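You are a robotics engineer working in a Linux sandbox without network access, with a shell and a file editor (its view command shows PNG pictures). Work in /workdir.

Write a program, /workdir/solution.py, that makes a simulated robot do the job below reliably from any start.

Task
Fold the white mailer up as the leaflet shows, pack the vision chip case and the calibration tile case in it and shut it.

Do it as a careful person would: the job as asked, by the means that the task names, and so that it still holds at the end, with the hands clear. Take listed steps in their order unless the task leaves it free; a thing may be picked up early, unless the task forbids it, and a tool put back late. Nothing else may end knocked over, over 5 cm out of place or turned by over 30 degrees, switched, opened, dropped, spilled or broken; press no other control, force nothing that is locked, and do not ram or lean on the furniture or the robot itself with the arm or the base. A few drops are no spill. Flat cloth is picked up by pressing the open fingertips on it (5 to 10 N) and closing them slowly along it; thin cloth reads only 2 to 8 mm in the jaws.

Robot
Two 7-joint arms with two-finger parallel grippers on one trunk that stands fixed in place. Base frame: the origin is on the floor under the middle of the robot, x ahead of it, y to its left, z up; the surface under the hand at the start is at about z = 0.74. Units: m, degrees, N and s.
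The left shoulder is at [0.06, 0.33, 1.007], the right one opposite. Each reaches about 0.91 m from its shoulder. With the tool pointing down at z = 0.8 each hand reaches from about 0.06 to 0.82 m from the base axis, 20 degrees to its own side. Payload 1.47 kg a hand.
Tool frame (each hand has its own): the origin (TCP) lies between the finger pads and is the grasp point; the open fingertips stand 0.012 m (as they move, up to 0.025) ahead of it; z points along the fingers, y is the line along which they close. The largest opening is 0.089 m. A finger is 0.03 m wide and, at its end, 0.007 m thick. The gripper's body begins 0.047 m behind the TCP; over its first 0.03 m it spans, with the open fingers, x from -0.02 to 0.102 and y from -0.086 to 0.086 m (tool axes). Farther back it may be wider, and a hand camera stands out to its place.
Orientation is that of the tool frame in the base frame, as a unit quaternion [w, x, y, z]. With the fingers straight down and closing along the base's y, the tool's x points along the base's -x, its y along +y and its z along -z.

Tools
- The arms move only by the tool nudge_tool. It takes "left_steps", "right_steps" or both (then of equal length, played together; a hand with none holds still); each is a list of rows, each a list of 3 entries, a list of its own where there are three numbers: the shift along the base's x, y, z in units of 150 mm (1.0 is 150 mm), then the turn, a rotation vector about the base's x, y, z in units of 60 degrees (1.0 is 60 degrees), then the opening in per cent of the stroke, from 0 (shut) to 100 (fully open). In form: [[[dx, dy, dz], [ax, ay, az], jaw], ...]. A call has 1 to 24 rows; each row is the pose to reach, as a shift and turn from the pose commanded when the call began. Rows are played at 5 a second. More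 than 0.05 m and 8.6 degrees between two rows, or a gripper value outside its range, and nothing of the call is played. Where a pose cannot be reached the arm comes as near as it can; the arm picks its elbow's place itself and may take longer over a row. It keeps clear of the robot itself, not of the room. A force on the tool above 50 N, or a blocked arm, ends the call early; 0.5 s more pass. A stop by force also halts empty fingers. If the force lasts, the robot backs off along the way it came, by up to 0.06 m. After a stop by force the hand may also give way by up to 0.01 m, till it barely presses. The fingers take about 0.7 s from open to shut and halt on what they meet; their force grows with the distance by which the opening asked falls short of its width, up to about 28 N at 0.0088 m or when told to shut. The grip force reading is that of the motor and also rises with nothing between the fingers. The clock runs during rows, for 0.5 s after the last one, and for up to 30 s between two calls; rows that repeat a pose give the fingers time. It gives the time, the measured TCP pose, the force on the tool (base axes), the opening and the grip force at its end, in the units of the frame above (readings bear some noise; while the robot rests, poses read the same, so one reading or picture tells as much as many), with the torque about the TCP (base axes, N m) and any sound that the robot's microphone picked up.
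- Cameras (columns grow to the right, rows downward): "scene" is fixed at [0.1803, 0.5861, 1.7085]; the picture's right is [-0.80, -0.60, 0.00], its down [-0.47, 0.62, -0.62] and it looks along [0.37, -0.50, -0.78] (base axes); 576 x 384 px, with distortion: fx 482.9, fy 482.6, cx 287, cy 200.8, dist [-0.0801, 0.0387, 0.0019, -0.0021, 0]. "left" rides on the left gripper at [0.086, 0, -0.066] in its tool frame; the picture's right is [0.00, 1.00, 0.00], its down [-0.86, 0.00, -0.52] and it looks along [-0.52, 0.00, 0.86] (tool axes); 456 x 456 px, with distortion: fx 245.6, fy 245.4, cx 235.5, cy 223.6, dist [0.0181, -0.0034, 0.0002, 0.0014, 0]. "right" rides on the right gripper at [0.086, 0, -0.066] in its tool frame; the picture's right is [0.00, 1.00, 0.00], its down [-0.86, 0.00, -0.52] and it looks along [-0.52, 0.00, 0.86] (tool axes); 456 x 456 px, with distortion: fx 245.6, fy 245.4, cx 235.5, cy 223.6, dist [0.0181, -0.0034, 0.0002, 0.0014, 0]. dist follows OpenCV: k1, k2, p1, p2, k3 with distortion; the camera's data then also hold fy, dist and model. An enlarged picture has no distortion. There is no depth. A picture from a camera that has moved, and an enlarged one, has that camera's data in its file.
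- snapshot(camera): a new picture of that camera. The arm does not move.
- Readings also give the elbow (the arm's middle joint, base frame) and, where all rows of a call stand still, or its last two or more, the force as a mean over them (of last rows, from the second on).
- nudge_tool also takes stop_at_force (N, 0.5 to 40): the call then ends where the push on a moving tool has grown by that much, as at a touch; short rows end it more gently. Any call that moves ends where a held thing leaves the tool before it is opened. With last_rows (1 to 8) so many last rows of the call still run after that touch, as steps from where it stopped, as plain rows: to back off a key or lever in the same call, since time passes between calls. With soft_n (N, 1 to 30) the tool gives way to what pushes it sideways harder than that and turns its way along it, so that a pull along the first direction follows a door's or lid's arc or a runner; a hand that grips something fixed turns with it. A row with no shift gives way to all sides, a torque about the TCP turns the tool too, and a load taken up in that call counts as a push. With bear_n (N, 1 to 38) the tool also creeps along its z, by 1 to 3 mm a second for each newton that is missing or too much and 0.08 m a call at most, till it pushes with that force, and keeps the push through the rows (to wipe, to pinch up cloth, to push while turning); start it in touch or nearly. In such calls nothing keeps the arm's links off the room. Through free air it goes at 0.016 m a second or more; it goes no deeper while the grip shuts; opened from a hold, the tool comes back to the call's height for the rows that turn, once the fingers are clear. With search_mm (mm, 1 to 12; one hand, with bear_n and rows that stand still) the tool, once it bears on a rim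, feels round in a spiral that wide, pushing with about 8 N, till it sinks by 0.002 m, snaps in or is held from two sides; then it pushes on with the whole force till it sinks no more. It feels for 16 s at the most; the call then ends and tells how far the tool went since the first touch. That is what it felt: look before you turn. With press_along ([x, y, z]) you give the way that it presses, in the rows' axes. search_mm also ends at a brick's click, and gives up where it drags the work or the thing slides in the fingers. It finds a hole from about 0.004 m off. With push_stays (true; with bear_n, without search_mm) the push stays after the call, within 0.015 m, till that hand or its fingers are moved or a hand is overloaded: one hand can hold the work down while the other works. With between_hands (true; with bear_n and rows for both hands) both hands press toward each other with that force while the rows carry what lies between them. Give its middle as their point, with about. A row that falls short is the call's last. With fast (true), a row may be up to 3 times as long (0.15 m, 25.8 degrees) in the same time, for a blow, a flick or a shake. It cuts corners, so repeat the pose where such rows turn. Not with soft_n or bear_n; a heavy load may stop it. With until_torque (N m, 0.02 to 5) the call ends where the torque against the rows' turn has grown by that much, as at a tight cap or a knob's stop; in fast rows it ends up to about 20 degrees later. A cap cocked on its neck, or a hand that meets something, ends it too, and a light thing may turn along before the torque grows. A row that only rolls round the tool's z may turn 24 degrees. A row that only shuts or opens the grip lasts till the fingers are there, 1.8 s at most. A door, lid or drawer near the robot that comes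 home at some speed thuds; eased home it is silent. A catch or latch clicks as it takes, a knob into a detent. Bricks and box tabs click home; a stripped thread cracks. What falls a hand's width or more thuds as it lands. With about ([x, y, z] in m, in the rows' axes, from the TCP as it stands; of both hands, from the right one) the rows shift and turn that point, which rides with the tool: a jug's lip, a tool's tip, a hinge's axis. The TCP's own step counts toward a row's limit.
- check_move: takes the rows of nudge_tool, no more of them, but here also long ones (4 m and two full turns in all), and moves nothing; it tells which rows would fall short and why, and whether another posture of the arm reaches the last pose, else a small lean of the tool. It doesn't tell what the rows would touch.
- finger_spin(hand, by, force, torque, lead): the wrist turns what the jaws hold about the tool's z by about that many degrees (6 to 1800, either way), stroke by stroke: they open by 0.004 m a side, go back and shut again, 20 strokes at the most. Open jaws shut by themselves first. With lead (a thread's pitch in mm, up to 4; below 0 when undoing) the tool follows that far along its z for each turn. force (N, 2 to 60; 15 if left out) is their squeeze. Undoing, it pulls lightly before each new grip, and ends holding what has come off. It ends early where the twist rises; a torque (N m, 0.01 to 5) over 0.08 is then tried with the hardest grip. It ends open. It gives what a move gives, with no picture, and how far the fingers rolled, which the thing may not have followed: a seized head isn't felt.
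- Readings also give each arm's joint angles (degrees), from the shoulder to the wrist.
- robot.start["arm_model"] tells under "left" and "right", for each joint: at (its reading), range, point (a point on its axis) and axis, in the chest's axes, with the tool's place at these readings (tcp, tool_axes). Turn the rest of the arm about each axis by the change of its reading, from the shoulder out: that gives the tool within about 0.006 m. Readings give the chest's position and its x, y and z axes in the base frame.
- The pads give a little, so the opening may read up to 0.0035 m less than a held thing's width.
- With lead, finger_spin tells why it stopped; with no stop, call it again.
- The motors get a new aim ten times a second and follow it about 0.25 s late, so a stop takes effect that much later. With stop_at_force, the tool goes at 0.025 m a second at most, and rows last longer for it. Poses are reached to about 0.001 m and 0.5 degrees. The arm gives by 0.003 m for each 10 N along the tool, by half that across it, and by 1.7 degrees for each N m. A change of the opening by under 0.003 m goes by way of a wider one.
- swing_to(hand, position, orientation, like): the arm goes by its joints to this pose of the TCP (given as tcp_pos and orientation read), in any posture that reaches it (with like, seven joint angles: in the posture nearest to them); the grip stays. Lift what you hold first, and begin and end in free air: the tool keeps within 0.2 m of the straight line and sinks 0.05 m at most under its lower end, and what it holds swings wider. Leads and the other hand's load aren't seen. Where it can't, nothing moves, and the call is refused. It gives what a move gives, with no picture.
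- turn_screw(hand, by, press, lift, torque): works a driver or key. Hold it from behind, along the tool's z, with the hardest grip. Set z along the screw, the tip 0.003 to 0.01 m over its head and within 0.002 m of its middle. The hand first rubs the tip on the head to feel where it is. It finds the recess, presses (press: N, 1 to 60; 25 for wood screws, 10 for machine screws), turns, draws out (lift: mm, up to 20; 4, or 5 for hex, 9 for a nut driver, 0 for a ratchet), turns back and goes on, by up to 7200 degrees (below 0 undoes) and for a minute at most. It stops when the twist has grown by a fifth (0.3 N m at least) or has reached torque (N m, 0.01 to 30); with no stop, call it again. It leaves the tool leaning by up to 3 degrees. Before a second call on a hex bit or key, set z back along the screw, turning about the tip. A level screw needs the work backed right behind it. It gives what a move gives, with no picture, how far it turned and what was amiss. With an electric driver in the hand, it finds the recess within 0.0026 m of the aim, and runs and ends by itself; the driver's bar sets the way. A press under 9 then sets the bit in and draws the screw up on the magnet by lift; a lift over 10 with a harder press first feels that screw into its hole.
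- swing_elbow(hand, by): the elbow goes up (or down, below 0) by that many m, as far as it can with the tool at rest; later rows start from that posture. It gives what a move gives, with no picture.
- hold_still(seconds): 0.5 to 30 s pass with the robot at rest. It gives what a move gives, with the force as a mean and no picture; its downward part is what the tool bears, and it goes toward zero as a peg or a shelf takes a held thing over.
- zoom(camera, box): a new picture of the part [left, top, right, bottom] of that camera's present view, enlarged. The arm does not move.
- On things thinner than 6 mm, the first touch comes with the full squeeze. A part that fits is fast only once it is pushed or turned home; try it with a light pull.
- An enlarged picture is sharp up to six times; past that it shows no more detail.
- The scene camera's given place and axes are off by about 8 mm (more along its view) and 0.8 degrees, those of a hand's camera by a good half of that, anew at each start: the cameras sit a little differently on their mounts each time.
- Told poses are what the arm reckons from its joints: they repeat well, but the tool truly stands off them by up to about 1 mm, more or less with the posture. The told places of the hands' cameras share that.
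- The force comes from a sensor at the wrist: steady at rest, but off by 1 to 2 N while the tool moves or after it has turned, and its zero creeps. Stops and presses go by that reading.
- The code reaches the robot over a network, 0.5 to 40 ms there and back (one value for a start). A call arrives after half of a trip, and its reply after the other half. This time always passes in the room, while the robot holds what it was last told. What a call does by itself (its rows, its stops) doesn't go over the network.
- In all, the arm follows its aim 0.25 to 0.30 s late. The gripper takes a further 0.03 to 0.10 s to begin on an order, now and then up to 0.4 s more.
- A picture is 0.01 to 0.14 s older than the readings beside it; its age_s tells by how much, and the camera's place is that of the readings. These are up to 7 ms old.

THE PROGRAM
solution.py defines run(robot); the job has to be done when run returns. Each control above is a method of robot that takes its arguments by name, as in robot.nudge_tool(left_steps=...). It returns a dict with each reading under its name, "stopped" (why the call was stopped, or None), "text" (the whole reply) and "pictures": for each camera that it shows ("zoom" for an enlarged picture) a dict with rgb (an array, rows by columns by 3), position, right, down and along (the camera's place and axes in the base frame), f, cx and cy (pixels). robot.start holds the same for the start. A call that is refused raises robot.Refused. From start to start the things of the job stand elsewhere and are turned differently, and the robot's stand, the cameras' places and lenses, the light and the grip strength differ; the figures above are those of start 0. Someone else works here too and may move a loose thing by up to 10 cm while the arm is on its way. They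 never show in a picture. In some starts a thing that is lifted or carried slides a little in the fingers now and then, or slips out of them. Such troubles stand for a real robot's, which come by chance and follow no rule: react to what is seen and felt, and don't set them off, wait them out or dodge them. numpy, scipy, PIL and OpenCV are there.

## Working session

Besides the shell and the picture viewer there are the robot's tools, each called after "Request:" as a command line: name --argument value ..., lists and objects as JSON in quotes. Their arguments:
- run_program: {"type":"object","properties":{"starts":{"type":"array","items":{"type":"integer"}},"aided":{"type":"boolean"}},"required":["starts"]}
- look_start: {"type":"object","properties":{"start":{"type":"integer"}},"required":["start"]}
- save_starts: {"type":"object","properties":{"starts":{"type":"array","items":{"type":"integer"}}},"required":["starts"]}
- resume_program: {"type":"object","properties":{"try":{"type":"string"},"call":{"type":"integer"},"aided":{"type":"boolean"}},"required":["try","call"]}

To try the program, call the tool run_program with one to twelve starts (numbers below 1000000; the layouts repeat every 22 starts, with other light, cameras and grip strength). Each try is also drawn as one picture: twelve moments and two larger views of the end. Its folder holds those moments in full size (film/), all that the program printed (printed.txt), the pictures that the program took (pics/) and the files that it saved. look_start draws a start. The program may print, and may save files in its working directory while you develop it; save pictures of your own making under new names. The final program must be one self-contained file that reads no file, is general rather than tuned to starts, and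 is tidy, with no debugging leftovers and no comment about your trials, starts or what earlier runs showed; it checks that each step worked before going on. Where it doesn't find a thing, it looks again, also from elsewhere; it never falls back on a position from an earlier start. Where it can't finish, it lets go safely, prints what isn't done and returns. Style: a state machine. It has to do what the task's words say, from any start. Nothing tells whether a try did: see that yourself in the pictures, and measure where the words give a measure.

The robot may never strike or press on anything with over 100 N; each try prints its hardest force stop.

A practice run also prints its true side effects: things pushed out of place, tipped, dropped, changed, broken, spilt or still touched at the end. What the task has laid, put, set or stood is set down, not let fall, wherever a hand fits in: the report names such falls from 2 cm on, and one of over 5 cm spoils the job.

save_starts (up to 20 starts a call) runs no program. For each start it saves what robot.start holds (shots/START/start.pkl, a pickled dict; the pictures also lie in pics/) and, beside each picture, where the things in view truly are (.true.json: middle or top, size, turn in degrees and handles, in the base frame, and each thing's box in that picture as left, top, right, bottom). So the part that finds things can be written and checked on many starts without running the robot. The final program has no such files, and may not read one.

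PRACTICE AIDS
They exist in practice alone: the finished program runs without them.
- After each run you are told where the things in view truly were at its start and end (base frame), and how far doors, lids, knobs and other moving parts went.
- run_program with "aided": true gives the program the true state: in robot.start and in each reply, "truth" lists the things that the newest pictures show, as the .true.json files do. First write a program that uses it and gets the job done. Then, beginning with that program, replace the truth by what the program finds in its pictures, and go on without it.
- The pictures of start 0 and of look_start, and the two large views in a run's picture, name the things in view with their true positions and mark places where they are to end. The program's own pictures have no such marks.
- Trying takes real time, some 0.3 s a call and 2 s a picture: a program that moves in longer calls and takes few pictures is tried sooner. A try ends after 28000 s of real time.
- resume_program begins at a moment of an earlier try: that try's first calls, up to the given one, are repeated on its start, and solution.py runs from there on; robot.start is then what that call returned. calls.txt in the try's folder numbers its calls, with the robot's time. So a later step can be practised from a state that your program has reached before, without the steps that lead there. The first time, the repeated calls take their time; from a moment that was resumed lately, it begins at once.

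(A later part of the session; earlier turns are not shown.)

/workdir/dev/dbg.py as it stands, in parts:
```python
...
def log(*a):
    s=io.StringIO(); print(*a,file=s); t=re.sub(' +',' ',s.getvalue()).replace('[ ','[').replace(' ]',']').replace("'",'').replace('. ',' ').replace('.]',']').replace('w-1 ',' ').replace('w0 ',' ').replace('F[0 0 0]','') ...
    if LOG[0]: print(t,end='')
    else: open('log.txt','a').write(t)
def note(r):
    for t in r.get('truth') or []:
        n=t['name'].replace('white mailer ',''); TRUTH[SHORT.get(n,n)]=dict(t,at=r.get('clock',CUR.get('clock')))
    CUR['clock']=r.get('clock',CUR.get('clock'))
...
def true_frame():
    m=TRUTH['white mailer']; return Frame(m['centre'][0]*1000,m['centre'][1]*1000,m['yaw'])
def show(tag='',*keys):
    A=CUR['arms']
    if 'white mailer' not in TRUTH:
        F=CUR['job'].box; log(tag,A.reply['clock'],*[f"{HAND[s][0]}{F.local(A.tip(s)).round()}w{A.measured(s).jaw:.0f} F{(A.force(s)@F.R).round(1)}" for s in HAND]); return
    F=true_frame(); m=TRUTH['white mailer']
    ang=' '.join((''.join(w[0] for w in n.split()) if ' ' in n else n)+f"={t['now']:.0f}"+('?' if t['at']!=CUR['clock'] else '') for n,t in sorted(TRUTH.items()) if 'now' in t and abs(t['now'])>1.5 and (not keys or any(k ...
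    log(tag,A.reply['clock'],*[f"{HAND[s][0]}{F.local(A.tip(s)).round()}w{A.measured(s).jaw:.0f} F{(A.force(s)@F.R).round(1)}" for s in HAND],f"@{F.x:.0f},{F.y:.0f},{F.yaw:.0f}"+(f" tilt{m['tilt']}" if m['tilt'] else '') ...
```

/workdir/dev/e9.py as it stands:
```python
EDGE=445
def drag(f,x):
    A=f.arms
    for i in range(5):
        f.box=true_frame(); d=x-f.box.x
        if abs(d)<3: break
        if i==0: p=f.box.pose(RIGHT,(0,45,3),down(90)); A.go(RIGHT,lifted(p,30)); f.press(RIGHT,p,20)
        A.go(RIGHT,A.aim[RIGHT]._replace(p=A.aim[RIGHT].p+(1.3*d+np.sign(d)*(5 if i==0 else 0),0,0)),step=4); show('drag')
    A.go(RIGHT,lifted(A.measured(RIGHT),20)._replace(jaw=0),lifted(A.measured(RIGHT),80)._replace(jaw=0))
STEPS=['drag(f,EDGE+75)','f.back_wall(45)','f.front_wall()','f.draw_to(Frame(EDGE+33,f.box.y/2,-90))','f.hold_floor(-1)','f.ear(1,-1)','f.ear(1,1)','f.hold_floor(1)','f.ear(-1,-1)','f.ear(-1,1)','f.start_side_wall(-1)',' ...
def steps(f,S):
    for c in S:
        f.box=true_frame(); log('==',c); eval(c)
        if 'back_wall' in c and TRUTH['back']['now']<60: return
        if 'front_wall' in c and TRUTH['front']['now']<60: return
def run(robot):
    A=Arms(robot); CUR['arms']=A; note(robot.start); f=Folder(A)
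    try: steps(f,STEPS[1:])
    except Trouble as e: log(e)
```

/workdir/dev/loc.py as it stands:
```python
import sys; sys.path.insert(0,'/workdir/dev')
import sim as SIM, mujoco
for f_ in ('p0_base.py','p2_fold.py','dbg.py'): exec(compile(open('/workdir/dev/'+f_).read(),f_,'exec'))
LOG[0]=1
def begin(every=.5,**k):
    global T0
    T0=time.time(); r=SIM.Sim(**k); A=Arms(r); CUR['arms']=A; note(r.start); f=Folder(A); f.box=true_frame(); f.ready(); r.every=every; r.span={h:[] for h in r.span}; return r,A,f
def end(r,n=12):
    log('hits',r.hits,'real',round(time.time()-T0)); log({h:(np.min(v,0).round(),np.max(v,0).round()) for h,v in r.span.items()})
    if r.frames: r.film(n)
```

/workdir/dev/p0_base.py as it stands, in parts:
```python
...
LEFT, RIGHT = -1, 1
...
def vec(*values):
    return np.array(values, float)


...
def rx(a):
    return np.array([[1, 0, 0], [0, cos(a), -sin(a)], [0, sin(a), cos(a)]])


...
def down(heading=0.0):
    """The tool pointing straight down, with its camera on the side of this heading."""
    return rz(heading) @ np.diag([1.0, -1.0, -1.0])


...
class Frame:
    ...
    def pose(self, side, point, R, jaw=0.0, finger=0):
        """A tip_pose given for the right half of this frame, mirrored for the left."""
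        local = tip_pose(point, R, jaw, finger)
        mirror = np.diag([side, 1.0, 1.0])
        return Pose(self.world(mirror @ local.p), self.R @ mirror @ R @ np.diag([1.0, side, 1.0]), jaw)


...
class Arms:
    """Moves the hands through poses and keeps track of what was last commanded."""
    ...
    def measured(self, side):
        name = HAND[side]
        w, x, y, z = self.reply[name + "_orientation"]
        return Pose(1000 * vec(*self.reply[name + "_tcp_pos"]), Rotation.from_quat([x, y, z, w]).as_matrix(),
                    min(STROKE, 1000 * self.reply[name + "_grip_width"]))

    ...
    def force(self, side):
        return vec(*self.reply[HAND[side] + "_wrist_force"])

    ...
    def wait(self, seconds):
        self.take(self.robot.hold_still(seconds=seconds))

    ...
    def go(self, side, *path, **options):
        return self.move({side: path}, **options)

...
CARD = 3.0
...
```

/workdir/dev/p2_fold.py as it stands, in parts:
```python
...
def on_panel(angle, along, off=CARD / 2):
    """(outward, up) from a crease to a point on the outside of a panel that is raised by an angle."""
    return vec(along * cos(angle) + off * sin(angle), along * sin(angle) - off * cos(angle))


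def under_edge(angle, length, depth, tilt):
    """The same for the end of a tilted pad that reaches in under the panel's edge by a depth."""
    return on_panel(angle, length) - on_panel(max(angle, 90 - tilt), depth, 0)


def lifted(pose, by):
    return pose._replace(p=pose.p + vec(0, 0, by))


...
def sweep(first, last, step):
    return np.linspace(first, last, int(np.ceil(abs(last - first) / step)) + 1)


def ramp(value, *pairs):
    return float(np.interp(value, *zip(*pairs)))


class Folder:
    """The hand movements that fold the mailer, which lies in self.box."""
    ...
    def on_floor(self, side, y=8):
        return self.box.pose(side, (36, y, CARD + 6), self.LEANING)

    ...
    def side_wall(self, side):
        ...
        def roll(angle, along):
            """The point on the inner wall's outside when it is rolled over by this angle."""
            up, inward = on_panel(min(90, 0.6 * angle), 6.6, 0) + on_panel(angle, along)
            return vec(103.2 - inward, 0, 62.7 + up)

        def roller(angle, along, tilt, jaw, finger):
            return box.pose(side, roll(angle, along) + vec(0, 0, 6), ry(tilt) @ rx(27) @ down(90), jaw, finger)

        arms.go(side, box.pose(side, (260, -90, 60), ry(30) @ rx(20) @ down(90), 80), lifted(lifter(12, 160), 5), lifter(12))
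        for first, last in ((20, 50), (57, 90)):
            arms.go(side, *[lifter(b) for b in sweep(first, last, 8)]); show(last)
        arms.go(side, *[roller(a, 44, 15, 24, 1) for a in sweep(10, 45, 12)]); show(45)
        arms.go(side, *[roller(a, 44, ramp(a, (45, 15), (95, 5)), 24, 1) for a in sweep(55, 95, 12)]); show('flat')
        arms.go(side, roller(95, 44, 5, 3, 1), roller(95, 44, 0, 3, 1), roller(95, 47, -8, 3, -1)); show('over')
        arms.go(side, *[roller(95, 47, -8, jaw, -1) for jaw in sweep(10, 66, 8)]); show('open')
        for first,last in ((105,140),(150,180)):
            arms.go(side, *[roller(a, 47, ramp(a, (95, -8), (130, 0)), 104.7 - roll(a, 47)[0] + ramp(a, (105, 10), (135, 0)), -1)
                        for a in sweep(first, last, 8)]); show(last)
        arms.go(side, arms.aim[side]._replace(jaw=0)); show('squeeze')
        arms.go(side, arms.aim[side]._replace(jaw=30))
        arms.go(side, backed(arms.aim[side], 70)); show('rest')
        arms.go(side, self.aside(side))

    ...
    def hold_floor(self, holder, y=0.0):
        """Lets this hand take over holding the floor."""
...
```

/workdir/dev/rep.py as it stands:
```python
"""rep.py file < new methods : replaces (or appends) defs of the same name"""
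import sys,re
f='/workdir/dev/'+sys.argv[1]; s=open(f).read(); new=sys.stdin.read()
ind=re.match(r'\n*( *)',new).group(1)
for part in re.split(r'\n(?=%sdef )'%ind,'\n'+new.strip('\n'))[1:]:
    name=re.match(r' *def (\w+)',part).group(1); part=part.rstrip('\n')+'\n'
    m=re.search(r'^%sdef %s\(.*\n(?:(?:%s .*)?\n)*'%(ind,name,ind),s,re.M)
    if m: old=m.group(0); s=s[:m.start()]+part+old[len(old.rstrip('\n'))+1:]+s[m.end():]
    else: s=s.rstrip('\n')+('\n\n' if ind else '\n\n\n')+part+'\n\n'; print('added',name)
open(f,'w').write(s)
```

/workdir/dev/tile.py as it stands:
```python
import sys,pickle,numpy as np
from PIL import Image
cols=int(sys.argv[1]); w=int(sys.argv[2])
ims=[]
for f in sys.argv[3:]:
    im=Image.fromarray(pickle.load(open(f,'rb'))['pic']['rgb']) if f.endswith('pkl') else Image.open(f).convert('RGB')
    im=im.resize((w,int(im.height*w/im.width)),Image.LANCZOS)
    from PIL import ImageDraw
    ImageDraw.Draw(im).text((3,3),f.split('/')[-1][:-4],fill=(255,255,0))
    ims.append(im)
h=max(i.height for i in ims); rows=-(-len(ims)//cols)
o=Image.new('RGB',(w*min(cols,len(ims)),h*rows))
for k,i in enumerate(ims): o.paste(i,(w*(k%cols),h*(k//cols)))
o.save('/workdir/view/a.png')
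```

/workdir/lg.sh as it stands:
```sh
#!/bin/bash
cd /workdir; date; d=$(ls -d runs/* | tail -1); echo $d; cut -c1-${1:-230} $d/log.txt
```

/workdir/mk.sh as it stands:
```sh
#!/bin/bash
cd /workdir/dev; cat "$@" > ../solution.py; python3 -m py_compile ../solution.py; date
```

```bash
cd /workdir && wc -l runs/*/log.txt; grep -n "wait(\|hold_still" dev/e[1-8].py | cut -c1-220; head -40 runs/017_start8/log.txt | cut -c1-200
```

```text
   17 runs/006_start8/log.txt
   29 runs/007_start8/log.txt
   10 runs/008_start8/log.txt
    9 runs/009_start8/log.txt
   40 runs/010_start8/log.txt
   41 runs/011_start8/log.txt
   23 runs/012_start8/log.txt
   36 runs/013_start8/log.txt
   16 runs/014_start8/log.txt
   12 runs/015_start8/log.txt
   14 runs/016_start8/log.txt
   65 runs/017_start8/log.txt
   10 runs/018_start8/log.txt
  322 total
dev/e3.py:19:        b.last=robot.hold_still(seconds=3); b.note(b.last); F.show('3s')
dev/e4.py:23:        b.last=robot.hold_still(seconds=3); b.note(b.last); F.show('3s')
dev/e5.py:22:        b.last=robot.hold_still(seconds=2); b.note(b.last); F.show('2s')
dev/e6.py:12:    def wait(t): b.last=robot.hold_still(seconds=t); b.note(b.last); F.show(f'wait{t}')
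dev/e6.py:34:        if w: wait(w)
dev/e6.py:38:    wait(5)
dev/e7.py:9:    def wait(t): b.last=robot.hold_still(seconds=t); b.note(b.last); F.show(f'wait{t}')
dev/e7.py:30:        if w: wait(w)
dev/e7.py:33:    wait(10)
== f.back_wall(45)
seesaw 32.4 l[-30 -96 -6] F[-0.7 1.5 3.3] r[86 260 39]w48 F[1.6 -0.9 0.2] @516,46,-92 tilt11 front=-3
under 33.7 l[-30 -96 -6] F[-0.4 1.3 2.9] r[59 261 39]w48 F[1.8 -0.9 0.3] @516,46,-92 tilt11 front=-3
rests 35.3 l[-31 -97 12] F[-0.8 1.3 1.5] r[58 260 39]w48 F[1.7 -0.7 -0.1] @517,45,-92 tilt6 front=-2
hold 39.7 l[-9 -31 6] F[-2.4 -2.3 33.3] r[59 259 39]w48 F[1.9 -0.7 -0.4] @517,46,-92 back=6 lid=4
30 41.1 l[-9 -31 7] F[-2.5 -3 35.8] r[58 239 107]w48 F[3.8 0.8 -0.6] @517,46,-92 tilt5 back=15 lid=11
50 43.2 l[-9 -30 7] F[-2.6 -4.6 37.3] r[53 183 159]w48 F[2.8 -0 -1.6] @516,46,-92 tilt9 back=32 lid=11
70 45.4 l[-9 -31 6] F[-2.1 -2.6 35.2] r[55 108 186]w48 F[1.6 0.4 -0.9] @517,46,-92 tilt3 back=61 lid=10
115 47.9 l[-9 -30 6] F[-2 -1.1 33.1] r[59 -41 173]w48 F[1.7 -0.1 1.2] @517,46,-92 back=110 lid=9
138 49.2 l[-9 -31 6] F[-2 -1.8 33.5] r[60 -99 129]w49 F[1.1 1.9 2.3] @517,46,-92 back=133 lid=8
rest 58.5 l[-9 -30 6] F[-1.9 -1.4 33.6] r[53 105 258]w56 F[1.6 -1 -0.3] @517,46,-92 back=75
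== f.front_wall()
hold 69.9 l[-36 15 8] F[-0.3 -1.7 28.6] r[65 -113 41]w34 F[1.7 -0.4 -0.2] @515,46,-92 back=75
edge 71.6 l[-36 15 8] F[-0.3 -1.4 28.3] r[65 -98 -1]w34 F[1.9 -2.7 -1] @515,46,-92 back=75
60 73.6 l[-35 15 8] F[0.5 0.2 27.7] r[65 -71 50]w35 F[2.4 -4 -2.3] @516,46,-91 back=74 front=58
143 76.0 l[-35 14 8] F[0.7 1 27.1] r[65 -9 41]w35 F[2.8 -6.7 5.2] @517,46,-91 back=74 front=137 lfe=-4 rfe=-4
rest 84.2 l[-35 14 8] F[0.6 0.9 27.2] r[64 -63 93]w34 F[1.4 -0.3 -0.4] @517,46,-91 back=74 front=81
== f.draw_to(Frame(EDGE+33,f.box.y/2,-90))
pinch 87.4 l[-34 15 20] F[0.4 1.3 1.7] r[67 -64 37]w3 F[1.5 -0.5 0.1] @517,47,-91 back=73 front=81
drawn 89.5 l[-35 -0 20] F[0.5 1.1 1.8] r[66 -64 37]w3 F[1.5 -1.1 -0.1] @478,24,-90 back=72 front=82
free 97.7 l[-35 -0 20] F[0.4 1.1 1.6] r[201 -10 129] F[1.4 -0.7 0.3] @478,24,-90 back=72 front=81
== f.hold_floor(-1)
hold 101.7 l[-35 -0 9] F[0.1 -1.6 23.6] r[202 -11 130] F[1.3 -0.8 0.4] @479,24,-90 back=72 front=81
== f.ear(1,-1)
ear45 104.6 l[-35 -0 9] F[0.6 -1.4 23.5] r[139 -43 22] F[1.9 -2.1 -0.2] @479,24,-90 back=72 front=88 rfe=41
ear90 105.8 l[-35 -0 9] F[0.5 -1.5 23.7] r[114 -25 23] F[2.6 -1.3 1.1] @479,24,-90 back=72 front=86 rfe=90
ear 107.3 l[-36 -0 9] F[0.5 -1.1 23.1] r[71 -35 23] F[2 -0.7 0.8] @479,24,-90 back=72 front=76 rfe=150
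rest 112.6 l[-36 -0 9] F[0.4 -1.2 23.6] r[171 -20 77] F[1.4 -1 0.7] @479,24,-90 back=72 front=74 rfe=85
== f.ear(1,1)
ear45 115.5 l[-36 -0 9] F[0.2 -1.3 23.5] r[140 42 22] F[2.1 -0.3 0.4] @479,24,-90 back=84 front=74 rbe=43 rfe=85
ear90 116.7 l[-36 -0 9] F[0.5 -1 23.3] r[115 24 23] F[2 0.1 0] @479,24,-90 back=82 front=74 rbe=89 rfe=85
ear 119.1 l[-36 -0 9] F[0.3 -1.2 23.5] r[72 34 23] F[1.4 -1.6 1.9] @479,24,-90 back=69 front=76 rbe=146 rfe=90
rest 124.3 l[-35 0 9] F[0.3 0.3 22.4] r[172 19 75] F[1.1 -1.2 0.2] @479,24,-90 back=68 front=76 rbe=84 rfe=84
== f.hold_floor(1)
hold 133.3 l[-200 -10 130] F[0.4 1.1 1.6] r[37 0 9] F[1.8 -3 22.5] @479,24,-90 back=68 front=76 rbe=84 rfe=84
== f.ear(-1,-1)
ear45 136.4 l[-139 -43 23] F[-0.3 0 1] r[37 0 9] F[1.4 -2.8 23] @479,24,-90 back=68 front=88 lfe=42 rbe=84 rfe=84
ear90 138.3 l[-112 -24 24] F[-0.3 0.8 1.5] r[37 0 9] F[1.7 -3 22.4] @479,24,-90 back=68 front=86 lfe=92 rbe=84 rfe=84
ear 140.7 l[-71 -34 22] F[0.4 1.7 2.1] r[37 0 9] F[1.7 -2.9 22.6] @479,24,-90 back=68 front=75 lfe=150 rbe=84 rfe=84
rest 146.0 l[-170 -20 76] F[0.6 1.1 1.5] r[37 0 9] F[1.8 -2.8 22.6] @479,24,-90 back=68 front=74 lfe=86 rbe=84 rfe=84
```

```bash
cd /workdir && python3 dev/tile.py 3 456 runs/018_start8/pics/*.png
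```

```text
(no output)
```

View /workdir/view/a.png

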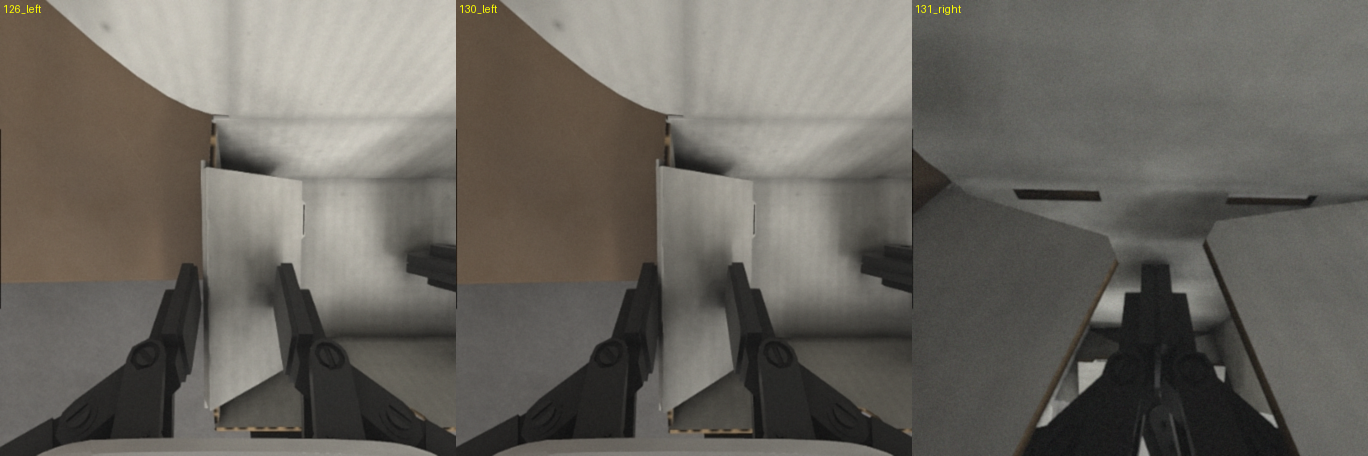

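```bash
cd /workdir && cat runs/006_start8/log.txt runs/007_start8/log.txt | cut -c1-200; sed -n 20,40p dev/e7.py | cut -c1-200; cat runs/017_start8/calls.txt | cut -c1-90 | sed -n 10,50p
```

```text
near t13.5 l[-19.4 0.1 11.7] F[-0. 1.1 2.1] r[49.4 -131.1 1.8] F[1.2 -0.7 0.1] [0.57, 0.041, 0.741] -92.0 0 {}
4.040338754653931
hold t15.1 l[-17.4 2.3 8.1] F[-3.3 -1.2 14.8] r[50. -131.7 1.9] F[1.4 -0.9 0.] [0.572, 0.04, 0.741] -92.0 0 {}
7.550774335861206
 ! 17.6 ["stopped in row 10 (right hand): the force on the tool changed by as much as was asked; the commanded pose now lies on the rows line, as far along as the tool got"]
edge t17.6 l[-17.4 2.3 8.1] F[-3.2 -1.3 14.9] r[49.8 -123.3 2.9] F[0.1 0.6 1.1] [0.572, 0.04, 0.741] -92.0 0 {}
57.0356226272189
0 t18.4 l[-17.4 2.2 8.1] F[-3.2 -1.2 14.6] r[49.8 -123.5 2.2] F[0.5 -2. 4.1] [0.572, 0.04, 0.741] -92.0 0 {}
3 t19.1 l[-17.4 2.2 8.1] F[-3.3 -1.4 14.9] r[50.2 -123.1 3.2] F[-0.7 -1.2 2.3] [0.572, 0.04, 0.741] -92.0 0 {}
6 t19.9 l[-17.4 2.2 8.2] F[-3.3 -1.3 14.8] r[50.4 -122.1 5.4] F[0.1 0. 0.] [0.572, 0.04, 0.741] -92.0 0 {}
10 t20.6 l[-17.4 2.3 8.1] F[-3.3 -1.4 15.] r[50.3 -122.4 9.3] F[0.1 0. 0.2] [0.572, 0.04, 0.741] -92.0 0 {}
20 t21.4 l[-17.3 2.3 8.1] F[-3.1 -1.4 14.8] r[50.2 -119.9 17.4] F[-0.1 0.1 0.] [0.572, 0.04, 0.741] -92.0 0 {}
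30 t22.2 l[-17.3 2.3 8.1] F[-3.1 -1.3 14.8] r[49.7 -116.1 26.1] F[-0. 0.1 0.] [0.572, 0.04, 0.741] -92.0 0 {}
40 t22.9 l[-17.3 2.3 8.1] F[-3.2 -1.3 14.7] r[50.7 -110.3 33.1] F[0.1 -0.1 -0.1] [0.572, 0.04, 0.741] -92.0 0 {}
50 t23.7 l[-17.3 2.3 8.1] F[-3.2 -1.4 14.8] r[50.3 -103.8 39.8] F[-0.1 0.1 -0.1] [0.572, 0.04, 0.741] -92.0 0 {}
60 t24.4 l[-17.3 2.3 8.1] F[-3.2 -1.4 15.] r[50.7 -95.3 45.4] F[0.1 0.1 -0.1] [0.572, 0.04, 0.741] -92.0 0 {}
31.638671875
 ! 16.2 ["stopped in row 9 (right hand): the force on the tool changed by as much as was asked; the commanded pose now lies on the rows line, as far along as the tool got"]
shut t16.2 l[-256.4 -78.8 248.] F[-0. 1.1 1.7] r[200.3 100.3 0.5] F[0.2 -0.1 0.5] [0.57, 0.041, 0.741] -92.0 0 {}
shut t17.0 l[-256.4 -78.9 248.1] F[-0. 1.2 1.7] r[200.3 100.4 0.5] F[0.5 -1.6 3.5] [0.57, 0.041, 0.741] -92.0 0 {}
 ! 20.8 ["stopped in row 8 (right hand): the force on the tool changed by as much as was asked; the commanded pose now lies on the rows line, as far along as the tool got"]
y30 t20.8 l[-256.4 -78.8 248.] F[0.1 1.2 1.7] r[199.8 100.2 8.] F[0. -0.1 0.4] [0.57, 0.041, 0.741] -92.0 0 {}
y30 t21.5 l[-256.4 -78.9 248.1] F[0.1 1.2 1.8] r[199.8 100.3 7.9] F[0.5 -1.7 3.5] [0.57, 0.041, 0.741] -92.0 0 {}
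 ! 25.9 ["stopped in row 8 (right hand): the force on the tool changed by as much as was asked; the commanded pose now lies on the rows line, as far along as the tool got"]
x30 t25.9 l[-256.1 -78.9 248.3] F[-0. 1.2 1.7] r[200.1 100.2 2.5] F[0.1 0.1 0.4] [0.57, 0.041, 0.741] -92.0 0 {}
x30 t26.6 l[-256.1 -79. 248.4] F[-0. 1.1 1.7] r[200.1 100.4 2.4] F[0.6 -1.5 3.3] [0.57, 0.041, 0.741] -92.0 0 {}
 ! 30.0 ["stopped in row 6 (right hand): the force on the tool changed by as much as was asked; the commanded pose now lies on the rows line, as far along as the tool got"]
open t30.0 l[-256.1 -79. 248.3] F[-0.1 1.3 1.7] r[199.6 99.7 2.9] F[0. -0.2 0.6] [0.571, 0.041, 0.742] -92.0 0 {}
open t30.8 l[-256.1 -79. 248.4] F[-0. 1.3 1.7] r[199.6 100. 2.7] F[-0.6 -0.9 2.8] [0.571, 0.041, 0.742] -92.0 0 {}
32.02702021598816
near t35.8 l[-20. -0.4 11.5] F[0.3 1.2 1.8] r[50. -82. 10.2] F[-0.1 -0. -0.1] [0.571, 0.041, 0.742] -92.0 0 {}
36.45460319519043
hold t37.3 l[-17.8 2. 8.3] F[-3.8 -1.4 14.7] r[50.1 -82.3 10.2] F[0.1 0.2 -0.1] [0.571, 0.04, 0.741] -92.0 0 {}
39.278061866760254
 ! 39.9 ["stopped in row 10 (right hand): the force on the tool changed by as much as was asked; the commanded pose now lies on the rows line, as far along as the tool got"]
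edge t39.9 l[-18.8 1. 8.3] F[-3.8 -1.4 14.7] r[50.1 -75.3 10.] F[0.1 -0.1 0.3] [0.571, 0.04, 0.741] -92.0 0 {}
59.087926736758845
0 t40.6 l[-18.7 1. 8.3] F[-3.7 -1.4 14.6] r[49.8 -73.7 11.3] F[0.6 -0.4 0.9] [0.571, 0.04, 0.741] -92.0 0 {}
3 t41.4 l[-18.7 1.1 8.3] F[-3.7 -1.4 14.8] r[49.9 -74. 12.7] F[-0.2 -0.2 0.] [0.571, 0.04, 0.741] -92.0 0 {}
6 t42.2 l[-18.7 1.1 8.3] F[-3.7 -1.3 14.7] r[49.9 -74.2 15.3] F[0. -0.1 0.1] [0.571, 0.04, 0.741] -92.0 0 {}
10 t42.9 l[-18.7 1.1 8.3] F[-3.8 -1.3 14.6] r[49.4 -73.2 18.7] F[-0.1 -0.1 0.] [0.571, 0.04, 0.741] -92.0 0 {}
20 t43.7 l[-18.7 1.1 8.3] F[-3.7 -1.2 14.6] r[49.7 -71.2 25.9] F[-0.2 -0. 0.] [0.571, 0.04, 0.741] -92.0 0 {}
30 t44.5 l[-18.7 1.1 8.3] F[-3.7 -1.2 14.6] r[49.9 -66. 33.] F[0.2 -0.2 -0.1] [0.571, 0.04, 0.741] -92.0 0 {}
45 t45.2 l[-18.7 1.2 8.3] F[-3.6 -1.2 14.6] r[49.4 -57. 42.4] F[0. -0.4 -0.3] [0.571, 0.04, 0.741] -92.0 0 {}
60 t46.0 l[-18.6 1.1 8.3] F[-3.5 -1.1 14.2] r[50.3 -44.4 51.4] F[0.1 -0.2 0.] [0.571, 0.04, 0.741] -92.0 0 {}
60.109692096710205
    for y in (10,0): b.mv('right',Rr((60,y,1)),step=0.005); F.show('slide')
    for x in (70,80): b.mv('right',Rr((x,0,1)),step=0.005); F.show('slide')
    F.update()
    b.mv('right',Rr((80,0,30)),pad(-130,20),pad(-130,-10))
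    def P(a): return pad(-59-52*cos(a)-1.5*sin(a),1.5+52*sin(a)-1.5*cos(a),15)
    b.mv('right',*[pad(y,z) for y,z in ((-118,-10),(-116,0),(-113,10))],*[P(a) for a in range(25,61,12)]); F.show()
    if b.truth['front wall']['now']<20: return
    a=60
    for top,w in ((145,0),(145,4),(145,8),(145,20)):
        b.mv('right',*[P(a) for a in np.linspace(a,top,6)]); F.show(top)
        if w: wait(w)
        a=60+w
        b.mv('right',*[P(a) for a in np.linspace(top-15,a,6)]); F.show(a)
    wait(10)
    print(time.time()-t0)
10 21.3 s nudge_tool
11 23.1 s nudge_tool
12 24.1 s nudge_tool
13 26.0 s nudge_tool
14 30.6 s nudge_tool
15 32.4 s nudge_tool
16 33.7 s nudge_tool
17 35.3 s nudge_tool
18 36.2 s nudge_tool
19 37.0 s nudge_tool
20 38.0 s nudge_tool
21 38.9 s nudge_tool
22 39.7 s nudge_tool
23 41.1 s nudge_tool
24 43.2 s nudge_tool
25 45.4 s nudge_tool
26 47.9 s nudge_tool
27 49.2 s nudge_tool
28 55.7 s hold_still
29 58.5 s nudge_tool
30 63.9 s nudge_tool
31 66.4 s nudge_tool
32 67.2 s nudge_tool
33 68.2 s nudge_tool
34 69.1 s nudge_tool
35 69.9 s nudge_tool
36 71.6 s nudge_tool
37 73.6 s nudge_tool
38 76.0 s nudge_tool
39 82.5 s hold_still
40 84.2 s nudge_tool
41 85.0 s nudge_tool
42 87.4 s nudge_tool
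43 89.5 s nudge_tool
44 90.9 s nudge_tool
45 96.3 s nudge_tool
46 97.7 s nudge_tool
47 98.5 s nudge_tool
48 99.2 s nudge_tool
49 100.2 s nudge_tool
50 100.9 s nudge_tool
```

```bash
cd /workdir && cat > dev/e10.py <<'E'
def run(robot):
    A=arms=Arms(robot); CUR['arms']=A; note(robot.start); f=Folder(A); box=f.box=true_frame()
    def lifter(angle, length=60.0):
        tilt = ramp(angle, (20, 38), (90, 22))
        out, up = under_edge(angle, length, 12, tilt)
        return box.pose(RIGHT, (65, -59 - out, CARD / 2 + up), rx(tilt) @ down(180), 34, -1)
    A.aim[1]=lifter(143)
    try:
        for top,w in ((143,15),(143,30),(150,5),(158,5),(166,5)):
            arms.go(RIGHT, *[lifter(a) for a in (sweep(80, top, 10) if w!=15 else [143])]); show(top)
            arms.wait(w); show(f'w{w}')
            arms.go(RIGHT, *[lifter(a) for a in sweep(130, 75, 15)]); show('rest')
            if w>5: arms.wait(10); show('later')
            if np.linalg.norm(A.force(1))>35: break
    except Trouble as e: log(e)
E
./mk.sh p0_base.py p2_fold.py dbg.py e10.py
```

```text
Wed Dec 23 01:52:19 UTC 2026
```

Request:
resume_program --try "017_start8" --call 38 --aided true

```text
start 8: the program ran to its end; ended at 179 s after 17 calls; force stops 0; side effects: loan box is still touched; picture: runs/019_start8/film.png
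truly, at the start (base frame, m): white mailer middle [0.57, 0.041, 0.741], turned -92.0 degrees; vision chip case middle [0.654, 0.415, 0.749], turned 53.0 degrees; white mailer inside top [0.574, 0.041, 0.743], turned -92.0 degrees; calibration tile case middle [0.701, -0.238, 0.749], turned 135.0 degrees; white mailer left front ear middle [0.487, 0.17, 0.741], turned to -0.0 degrees (shut 90.0, open 0.0); white mailer left inner wall middle [0.578, 0.242, 0.741], turned to 0.0 degrees (shut 90.0, open 0.0); white mailer left wall top middle [0.576, 0.209, 0.741], turned to 0.0 degrees (shut 90.0, open 0.0); white mailer left outer wall middle [0.575, 0.175, 0.741], turned to -0.0 degrees (shut 90.0, open 0.0); white mailer right front ear middle [0.478, -0.082, 0.741], turned to -0.0 degrees (shut 90.0, open 0.0); white mailer right inner wall middle [0.563, -0.16, 0.741], turned to 0.0 degrees (shut 90.0, open 0.0); white mailer right wall top middle [0.565, -0.127, 0.741], turned to 0.0 degrees (shut 90.0, open 0.0); white mailer right outer wall middle [0.566, -0.093, 0.741], turned to -0.0 degrees (shut 90.0, open 0.0); white mailer front wall middle [0.481, 0.044, 0.741], turned to -0.0 degrees (shut 90.0, open 0.0); white mailer left back ear middle [0.663, 0.164, 0.741], turned to 0.0 degrees (shut 90.0, open 0.0); white mailer right back ear middle [0.654, -0.088, 0.741], turned to 0.0 degrees (shut 90.0, open 0.0); white mailer back wall middle [0.66, 0.038, 0.741], turned to -0.0 degrees (shut 90.0, open 0.0)
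truly, at the end (base frame, m): white mailer middle [0.52, 0.047, 0.741], turned -89.0 degrees; vision chip case middle [0.654, 0.415, 0.749], turned 53.0 degrees; white mailer inside top [0.524, 0.047, 0.743], turned -89.0 degrees; calibration tile case middle [0.701, -0.238, 0.749], turned 135.0 degrees; white mailer back wall middle [0.588, 0.047, 0.771], turned to 72.6 degrees (shut 90.0, open 0.0); white mailer right front ear middle [0.449, -0.075, 0.772], turned to -35.6 degrees (shut 90.0, open 0.0); white mailer front wall middle [0.463, 0.046, 0.772], turned to 93.7 degrees (shut 90.0, open 0.0); white mailer left outer wall middle [0.519, 0.181, 0.741], turned to 0.0 degrees (shut 90.0, open 0.0); white mailer left back ear middle [0.587, 0.174, 0.769], turned to -0.0 degrees (shut 90.0, open 0.0); white mailer left front ear middle [0.447, 0.167, 0.772], turned to -35.6 degrees (shut 90.0, open 0.0); white mailer lid middle [0.614, 0.048, 0.855], turned to 0.8 degrees (shut 90.0, open 0.0); white mailer left wall top middle [0.519, 0.215, 0.742], turned to -0.0 degrees (shut 90.0, open 0.0); white mailer right outer wall middle [0.522, -0.087, 0.742], turned to 0.8 degrees (shut 90.0, open 0.0); white mailer left lid wing middle [0.613, 0.162, 0.856], turned to 0.1 degrees (shut 90.0, open 0.0); white mailer right wall top middle [0.522, -0.121, 0.742], turned to -0.1 degrees (shut 90.0, open 0.0); white mailer left inner wall middle [0.518, 0.248, 0.742], turned to -0.0 degrees (shut 90.0, open 0.0)
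truly, parts that move: white mailer left front ear turns from 90 (shut) to 0 (open) degrees: -0 at the start, -67.6 to -0 on the way, -35.6 at the end; white mailer left inner wall turns from 90 (shut) to 0 (open) degrees: 0 at the start, 0 to 0 on the way, -0 at the end; white mailer left wall top turns from 90 (shut) to 0 (open) degrees: 0 at the start, 0 to 0 on the way, -0 at the end; white mailer left outer wall turns from 90 (shut) to 0 (open) degrees: -0 at the start, -0 to 0.1 on the way, 0 at the end; white mailer right front ear turns from 90 (shut) to 0 (open) degrees: -0 at the start, -67.6 to -0 on the way, -35.6 at the end; white mailer right inner wall turns from 90 (shut) to 0 (open) degrees: 0 at the start, 0 to 0 on the way, 0 at the end; white mailer right wall top turns from 90 (shut) to 0 (open) degrees: 0 at the start, -0.1 to 0 on the way, -0.1 at the end; white mailer right outer wall turns from 90 (shut) to 0 (open) degrees: -0 at the start, -0 to 0.8 on the way, 0.8 at the end
```

```bash
cd /workdir && ./lg.sh
```

```text
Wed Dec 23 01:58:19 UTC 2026
runs/019_start8
143 76.7 l[-35 14 9] F[0.6 1.1 27] r[65 -9 40]w35 F[2.4 -5.8 4.4] @517,46,-91 back=74 front=138 lfe=-6 rfe=-6
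w15 92.2 l[-36 14 9] F[1 2.4 26.3] r[66 -8 40]w34 F[2.3 -5.2 4] @517,46,-91 back=74 front=138 lfe=-7 rfe=-7
rest 94.0 l[-35 14 9] F[0.9 2.1 26.7] r[65 -59 55]w34 F[1.7 -0.4 -0.2] @517,46,-91 back=74 front=82
later 104.5 l[-35 14 9] F[0.8 2.1 26.6] r[65 -59 55]w34 F[1.7 -0.7 -0.3] @517,46,-91 back=74 front=82
143 106.6 l[-36 14 9] F[0.9 2.3 26.4] r[66 -9 40]w34 F[3.6 -5.7 5.9] @517,46,-91 back=74 front=138 lfe=-6 rfe=-6
w30 137.2 l[-36 15 9] F[0.7 2.5 26.2] r[65 -8 39]w34 F[2.8 -4.6 5] @517,46,-91 back=74 front=139 lfe=-9 rfe=-9
rest 138.9 l[-36 15 9] F[0.7 2.1 26.7] r[65 -59 55]w34 F[1.6 -0.8 -0.4] @517,46,-91 back=74 front=83
later 149.4 l[-36 15 9] F[0.7 2.1 26.5] r[65 -59 55]w34 F[1.6 -0.7 -0.5] @517,46,-91 back=74 front=83
150 151.5 l[-36 14 9] F[0.9 2.5 26] r[65 -6 37]w35 F[3.5 -7.8 10.5] @517,46,-91 back=74 front=142 lfe=-13 rfe=-13
w5 157.1 l[-36 15 9] F[0.8 2.4 26] r[65 -5 36]w34 F[2.9 -5.9 7.7] @517,46,-91 back=74 front=144 lfe=-22 rfe=-22
rest 159.4 l[-36 15 9] F[1 2.2 26.2] r[65 -59 54]w34 F[1.7 -0.7 -0.2] @517,46,-91 back=74 front=86 lfe=-8 rfe=-8
158 161.8 l[-36 14 9] F[0.9 3.1 25.7] r[65 -7 32]w36 F[5.7 -13.2 14.1] @518,46,-91 back=74 front=147 lfe=-26 rfe=-26
w5 167.3 l[-36 14 9] F[0.6 3.1 25.7] r[65 -3 29]w35 F[3.6 -6 8] @518,46,-91 back=74 front=152 lfe=-50 rfe=-50
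rest 168.9 l[-35 14 8] F[0.7 2.8 25.6] r[65 -60 54]w34 F[1.8 -0.7 -0.3] @518,46,-91 back=74 front=90 lfe=-24 rfe=-24
166 171.4 l[-35 13 8] F[0.5 4.1 24.9] r[65 -8 23]w36 F[3.6 -11.3 9.3] @520,47,-90 back=73 front=153 lfe=-50 rfe=-50
w5 176.9 l[-35 14 8] F[0.4 4 25.2] r[65 -6 22]w35 F[2.3 -6.3 6.6] @520,47,-89 back=73 front=158 lfe=-68 rfe=-68
rest 178.5 l[-35 14 8] F[0.2 3.8 25.3] r[65 -64 54]w34 F[1.6 -0.7 -0.4] @520,47,-89 back=73 front=94 lfe=-36 rfe=-36
```

```bash
cd /workdir && cat /tmp/t2.py; cat /tmp/t.py; python3 dev/rep.py dev/p2_fold.py <<'E'
    def hold_ears(self, side, front=75.0, back=69.0):
        """Draws the front and back walls upright by pressing two ears down on the floor."""
        arms, box = self.arms, self.box

        def on_ears(share, deeper):
            spots = []
            for end, lean in ((-1, front), (1, back)):
                out, up = on_panel(lean + share * (92 - lean), 48, -45)
                spots.append(vec(104, end * (56 + out), CARD / 2 + up - deeper))
            return box.pose(side, (spots[0] + spots[1]) / 2, rx(7) @ down(), spots[1][1] - spots[0][1])

        arms.go(side, lifted(arms.measured(side), 12)._replace(jaw=0.0), lifted(self.on_floor(side, -5), 85))
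        arms.go(side, on_ears(0, -25), on_ears(0, -8)); show('above')
        arms.go(side, on_ears(0, 10), touch=2.0); show('touch')
        for s in (.25, .5, .75, 1):
            arms.go(side, on_ears(s, 3)); show(s)
        arms.go(side, on_ears(1, 7)); show('hold')
E
cat > /tmp/t3.py <<'E'
exec(open('/workdir/dev/loc.py').read())
r,A,f=begin(x=480,y=25,edge=445,sets={'front':75,'back':(69,71),'front ear':84,'back ear':84,'left outer':27})
try:
    f.hold_floor(1)
    if sys.argv[1]=='1': f.hold_ears(1)
    r.frames=r.frames[-6:]
    f.side_wall(-1)
except Trouble as e: log(e)
end(r)
E
python3 /tmp/t3.py 0 | tail -9 | cut -c1-200;  python3 /tmp/t3.py 1 | cut -c1-200
```

```text
exec(open('/workdir/dev/loc.py').read()); exec(open('/workdir/dev/e9.py').read())
r,A,f=begin(x=475,sets={'front':79,'back':75,'front ear':83,'back ear':85})
try: steps(f,['hold_floor(-1)']); r.frames=[]; r.view=(15,25,.45); steps(f,['start_side_wall(1)','side_wall(1)'])
finally: end(r)
exec(open('/workdir/dev/loc.py').read()); exec(open('/workdir/dev/e9.py').read())
r,A,f=begin(x=520,edge=445)
try: steps(f,STEPS[:int(sys.argv[1])])
finally: end(r)
flat 25.3 l[-39 0 72]w24 F[0.1 -1.5 3.7] r[36 1 9] F[3 -4.3 23.1] @481,27,-88 back=70 front=74 lbe=102 lfe=99 li=37 lo=91 lt=57 rbe=84 rfe=84
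over 26.4 l[-49 0 71]w3 F[0.8 -0.9 2.9] r[36 1 9] F[2.8 -4.1 23] @481,27,-88 back=70 front=75 lbe=98 lfe=92 li=40 lo=88 lt=57 rbe=84 rfe=84
open 28.5 l[-80 1 76]w66 F[1 -1.3 2.9] r[36 1 9] F[2.3 -3.4 20.9] @481,26,-89 back=70 front=75 lbe=93 lfe=90 li=43 lo=85 lt=56 rbe=84 rfe=84
140 30.2 l[-83 3 44]w58 F[-2.8 -2.5 20.2] r[36 -2 10] F[6.3 -7.9 27.8] @484,26,-90 back=69 front=75 lbe=89 lfe=90 li=99 lo=83 lt=12 rbe=84 rfe=84
180 31.7 l[-84 3 35]w55 F[7.7 -5.2 30.1] r[39 -2 10] F[8.1 -10.8 31.2] @483,30,-90 back=69 front=76 lbe=88 lfe=92 li=112 lo=83 lt=6 rbe=84 rfe=84
squeeze 32.4 l[-82 4 35]w55 F[8.8 -3.7 26.6] r[40 -2 9] F[6.2 -8.8 28.1] @483,31,-89 back=69 front=76 lbe=91 lfe=98 li=111 lo=84 lt=6 rbe=84 rfe=84
rest 34.7 l[-75 -4 88]w62 F[11.9 14.7 -18.2] r[45 -1 22] F[-3 -29.6 57.6] @467,53,-78 tilt14 back=71 front=76 lbe=82 lfe=84 li=102 lo=72 lt=9 rbe=84 rfe=84 ro=14
hits {(right palm, front): (35.7, 18.9)} real 7
{left: (([-35., -10., -5., 134., -92., -0., -56]), ([9., 24., 60., 154., 83., 51., 104])), right: (([22., 10., 2., 125., 36., 24., 74]), ([31., 25., 10., 127., 54., 35., 93]))}
hold 14.3 l[-198 -13 130]  r[36 0 9] F[1 -2 21.9] @483,27,-90 back=70 front=75 lbe=84 lfe=84 lo=27 rbe=84 rfe=84Traceback (most recent call last):
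  File "/workdir/dev/rep.py", line 3, in <module>
    f='/workdir/dev/'+sys.argv[1]; s=open(f).read(); new=sys.stdin.read()
                                     ~~~~^^^
FileNotFoundError: [Errno 2] No such file or directory: '/workdir/dev/dev/p2_fold.py'
Traceback (most recent call last):
  File "/tmp/t3.py", line 5, in <module>
    if sys.argv[1]=='1': f.hold_ears(1)
                         ^^^^^^^^^^^
AttributeError: 'Folder' object has no attribute 'hold_ears'
```

```bash
cd /workdir && python3 dev/rep.py p2_fold.py <<'E'
    def hold_ears(self, side, front=75.0, back=69.0):
        """Draws the front and back walls upright by pressing two ears down on the floor."""
        arms, box = self.arms, self.box

        def on_ears(share, deeper):
            spots = []
            for end, lean in ((-1, front), (1, back)):
                out, up = on_panel(lean + share * (92 - lean), 48, -45)
                spots.append(vec(104, end * (56 + out), CARD / 2 + up - deeper))
            return box.pose(side, (spots[0] + spots[1]) / 2, rx(7) @ down(), spots[1][1] - spots[0][1])

        arms.go(side, lifted(arms.measured(side), 12)._replace(jaw=0.0), lifted(self.on_floor(side, -5), 85))
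        arms.go(side, on_ears(0, -25), on_ears(0, -8)); show('above')
        arms.go(side, on_ears(0, 10), touch=2.0); show('touch')
        for s in (.25, .5, .75, 1):
            arms.go(side, on_ears(s, 3)); show(s)
        arms.go(side, on_ears(1, 7)); show('hold')
E
python3 /tmp/t3.py 1 | cut -c1-200
```

```text
added hold_ears
hold 14.3 l[-198 -13 130]  r[36 0 9] F[1 -2 21.9] @483,27,-90 back=70 front=75 lbe=84 lfe=84 lo=27 rbe=84 rfe=84
above 16.9 l[-199 -12 130]  r[105 1 69]w56  @482,26,-90 back=69 front=75 lbe=84 lfe=84 lo=27 rbe=84 rfe=84
touch 17.7 l[-199 -12 130]  r[105 2 63]w56 F[0.2 1 2.3] @482,26,-90 back=69 front=77 lbe=84 lfe=84 lo=27 rbe=84 rfe=85
0.25 18.4 l[-199 -12 130]  r[104 5 58]w46 F[0.4 2.4 5.7] @482,26,-90 back=69 front=84 lbe=84 lfe=84 lo=27 rbe=85 rfe=86
0.5 19.1 l[-199 -12 130]  r[103 3 56]w36 F[0.4 -0.4 8.1] @482,26,-90 back=75 front=86 lbe=84 lfe=84 lo=27 rbe=86 rfe=88
0.75 19.8 l[-199 -13 130]  r[102 2 53]w26 F[0.2 -1.8 9.8] @482,26,-90 back=80 front=88 lbe=84 lfe=84 lo=27 rbe=87 rfe=89
1 20.5 l[-199 -12 130]  r[101 1 50]w17 F[0.5 -4 12.9] @482,26,-90 back=84 front=89 lbe=84 lfe=84 lo=27 rbe=89 rfe=90
hold 21.2 l[-199 -12 130]  r[98 2 49]w16 F[-0 -5.9 18.9] @483,26,-90 back=84 front=90 lbe=84 lfe=84 lo=27 rbe=92 rfe=94
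50 26.6 l[-153 -2 98]w52 F[-0.5 0.3 -0.4] r[100 2 50]w17 F[0.6 -2.4 16.9] @484,26,-89 tilt1 back=84 front=90 lbe=84 lfe=86 li=3 lo=45 lt=3 rbe=91 rfe=93
90 28.8 l[-93 -2 113]w24 F[-1.2 0 -0.1] r[99 2 49]w17 F[0.6 -2.8 16.8] @484,26,-89 back=84 front=90 lbe=89 lfe=90 li=3 lo=88 lt=4 rbe=91 rfe=92
45 30.2 l[-60 -2 109]w25 F[-4.1 -0.1 1.3] r[99 1 50]w17 F[-0 -2.1 16.9] @484,26,-89 tilt3 back=84 front=90 lbe=90 lfe=90 li=10 lo=90 lt=38 rbe=94 rfe=96 ro=3
flat 32.2 l[-40 -2 72]w24 F[0.4 -0.6 2.4] r[99 1 49]w17 F[0.6 -1.8 16.2] @484,26,-89 back=84 front=90 lbe=90 lfe=90 li=9 lo=90 lt=83 rbe=90 rfe=92
over 33.3 l[-51 -2 71]w3 F[0.5 -0.1 1.8] r[99 1 49]w17 F[0.7 -1.7 16.2] @484,26,-89 back=84 front=90 lbe=90 lfe=90 li=9 lo=84 lt=88 rbe=90 rfe=92
open 35.4 l[-82 -2 75]w66 F[0.4 -0.8 1.6] r[99 2 49]w17 F[0.6 -1.6 16.3] @484,26,-89 back=84 front=90 lbe=90 lfe=90 li=8 lo=83 lt=91 rbe=90 rfe=92
 ! 36.5 [force over 50 N]
a move was force over 50 N
hits {} real 6
{left: (([-26., -6., -5., 134., -74., -0., -56]), ([9., 17., 59., 154., 83., 51., 95])), right: (([22., 10., -13., 125., -2., 24., 74]), ([45., 25., 10., 130., 54., 35., 124]))}
```

```bash
cd /workdir && python3 - <<'E'
s=open('dev/p2_fold.py').read()
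a=s.index("        arms.go(side, roller(95, 44, 5, 3, 1)"); b=s.index("        arms.go(side, arms.aim[side]._replace(jaw=0)); show('squeeze')")
s=s[:a]+'''        arms.go(side, roller(95, 44, 5, 3, 1), roller(95, 38, 0, 3, 1), roller(95, 35, 0, 3, -1)); show('over')
        arms.go(side, *[roller(95, 35, 0, jaw, -1) for jaw in sweep(10, 52, 8)]); show('open')
        for a in sweep(105,180,10):
            arms.go(side, roller(a, 35, 0, 104.7 - roll(a, 35)[0] + ramp(a, (105, 10), (150, 3), (180, 0)), -1)); show(a)
'''+s[b:]
s=s.replace("on_panel(lean + share * (92 - lean), 48, -45)","on_panel(lean + share * (98 - lean), 46, -48)").replace("on_ears(s, 3)","on_ears(s, 1-3*s)").replace("on_ears(1, 7)","on_ears(1, 0)")
open('dev/p2_fold.py','w').write(s)
E
python3 /tmp/t3.py 1 | cut -c1-200
```

```text
hold 14.3 l[-198 -13 130]  r[36 0 9] F[1 -2 21.9] @483,27,-90 back=70 front=75 lbe=84 lfe=84 lo=27 rbe=84 rfe=84
above 16.9 l[-199 -12 130]  r[105 1 68]w49  @482,26,-90 back=69 front=75 lbe=84 lfe=84 lo=27 rbe=84 rfe=84
touch 17.8 l[-199 -12 130]  r[105 3 62]w49 F[0.2 1.2 2.6] @482,26,-90 back=69 front=77 lbe=84 lfe=84 lo=27 rbe=84 rfe=85
0.25 18.5 l[-199 -13 130]  r[103 2 57]w36 F[0.3 -1.1 6.3] @482,26,-90 back=69 front=82 lbe=84 lfe=84 lo=27 rbe=86 rfe=87
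0.5 19.2 l[-199 -13 130]  r[104 3 52]w24 F[0.2 0.6 3.1] @481,26,-91 back=69 front=86 lbe=84 lfe=84 lo=27 rbe=86 rfe=86
0.75 19.9 l[-199 -15 130]  r[104 6 47]w13 F[0.1 0.5 2.3] @479,26,-92 back=68 front=87 lbe=84 lfe=84 lo=27 rbe=86 rfe=86
1 20.6 l[-199 -15 130]  r[105 6 41]w4 F[-0 0.2 0.3] @478,26,-92 back=68 front=81 lbe=84 lfe=84 lo=27 rbe=86 rfe=86
hold 21.3 l[-199 -16 130]  r[105 7 39]w4 F[0.1 0.1 0.7] @478,26,-92 back=68 front=80 lbe=84 lfe=84 lo=27 rbe=86 rfe=86
50 26.7 l[-173 17 98]w52 F[-0.1 0 -0.2] r[84 10 38]w4  @468,5,-88 tilt16 back=68 front=80 lbe=84 lfe=84 lo=35 rbe=87 rfe=87
90 28.9 l[-181 26 112]w24 F[-0.1 0 -0.2] r[16 21 38]w4  @459,-63,-88 tilt22 back=66 front=77 lbe=84 lfe=84 li=2 lo=35 lt=2 rbe=87 rfe=87 ro=2
45 30.2 l[-181 31 110]w24 F[-0.2 0 -0.2] r[-19 27 38]w4  @453,-98,-89 tilt25 back=66 front=77 lbe=84 lfe=84 li=2 lo=36 lt=2 rbe=87 rfe=87
flat 32.2 l[-188 16 72]w25 F[-0.4 -0.7 1.7] r[-43 24 38]w4  @454,-121,-93 tilt11 back=66 front=77 lbe=84 lfe=84 li=8 lo=31 lt=8 rbe=87 rfe=87
over 33.3 l[-162 3 71]w4 F[0.6 0.2 1.4] r[5 3 38]w4  @477,-74,-90 back=68 front=77 lbe=84 lfe=84 li=37 lo=32 lt=18 rbe=87 rfe=87
open 35.2 l[-196 4 71]w52  r[-3 4 38]w4  @476,-82,-90 back=68 front=77 lbe=84 lfe=84 li=15 lo=28 lt=6 rbe=87 rfe=87
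105.0 35.9 l[-196 4 64]w52  r[-3 4 38]w4  @476,-82,-90 back=68 front=77 lbe=84 lfe=84 li=15 lo=28 lt=6 rbe=87 rfe=87
114.375 36.6 l[-196 4 58]w49  r[-3 4 38]w4  @476,-82,-90 back=68 front=77 lbe=84 lfe=84 li=15 lo=28 lt=6 rbe=87 rfe=87
123.75 37.3 l[-196 4 52]w45  r[-3 4 38]w4  @476,-82,-90 back=68 front=77 lbe=84 lfe=84 li=15 lo=26 lt=6 rbe=87 rfe=87
133.125 38.0 l[-197 4 47]w40 F[0 0 0.2] r[-3 4 38]w4  @476,-82,-90 back=68 front=77 lbe=84 lfe=84 li=14 lo=23 lt=5 rbe=87 rfe=87
142.5 38.7 l[-196 4 43]w35 F[-0.2 -0.1 0.6] r[-0 4 38]w4  @476,-79,-90 back=68 front=77 lbe=84 lfe=84 li=14 lo=20 lt=5 rbe=87 rfe=87
151.875 39.4 l[-197 4 39]w29 F[0.3 -0 1.4] r[-1 4 38]w4  @476,-80,-90 tilt1 back=68 front=77 lbe=84 lfe=84 li=22 lo=13 lt=9 rbe=87 rfe=87
161.25 40.1 l[-197 4 37]w24 F[0.7 0.1 2] r[1 3 38]w4  @477,-78,-90 tilt5 back=68 front=77 lbe=84 lfe=84 li=29 lo=12 lt=13 rbe=87 rfe=87
170.625 40.8 l[-192 4 35]w19 F[0.9 -0.5 2.5] r[8 4 38]w4  @476,-71,-90 tilt12 back=69 front=77 lbe=84 lfe=84 li=38 lo=14 lt=17 rbe=87 rfe=87
180.0 41.5 l[-188 4 37]w15 F[2.4 -1.6 9.7] r[11 4 38]w4  @476,-68,-90 tilt14 back=69 front=77 lbe=84 lfe=84 li=52 lo=14 lt=10 rbe=87 rfe=87
squeeze 42.2 l[-177 4 41]w6 F[7.8 -3.5 19.4] r[16 3 38]w4  @477,-62,-91 tilt14 back=70 front=77 lbe=84 lfe=84 li=75 lo=14 lt=4 rbe=87 rfe=87
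rest 44.1 l[-186 -25 96]w30  r[18 3 38]w4  @477,-61,-89 back=70 front=77 lbe=84 lfe=84 li=34 lo=24 lt=4 rbe=87 rfe=87
hits {(right link1, front): (26.7, 0.4), (right palm, front): (27.3, 0.3)} real 6
{left: (([-92., -6., -5., 136., -91., -0., -56]), ([9., 36., 106., 154., 83., 51., 107])), right: (([22., 10., -13., 125., -2., 24., 74]), ([45., 25., 10., 130., 54., 35., 124]))}
```

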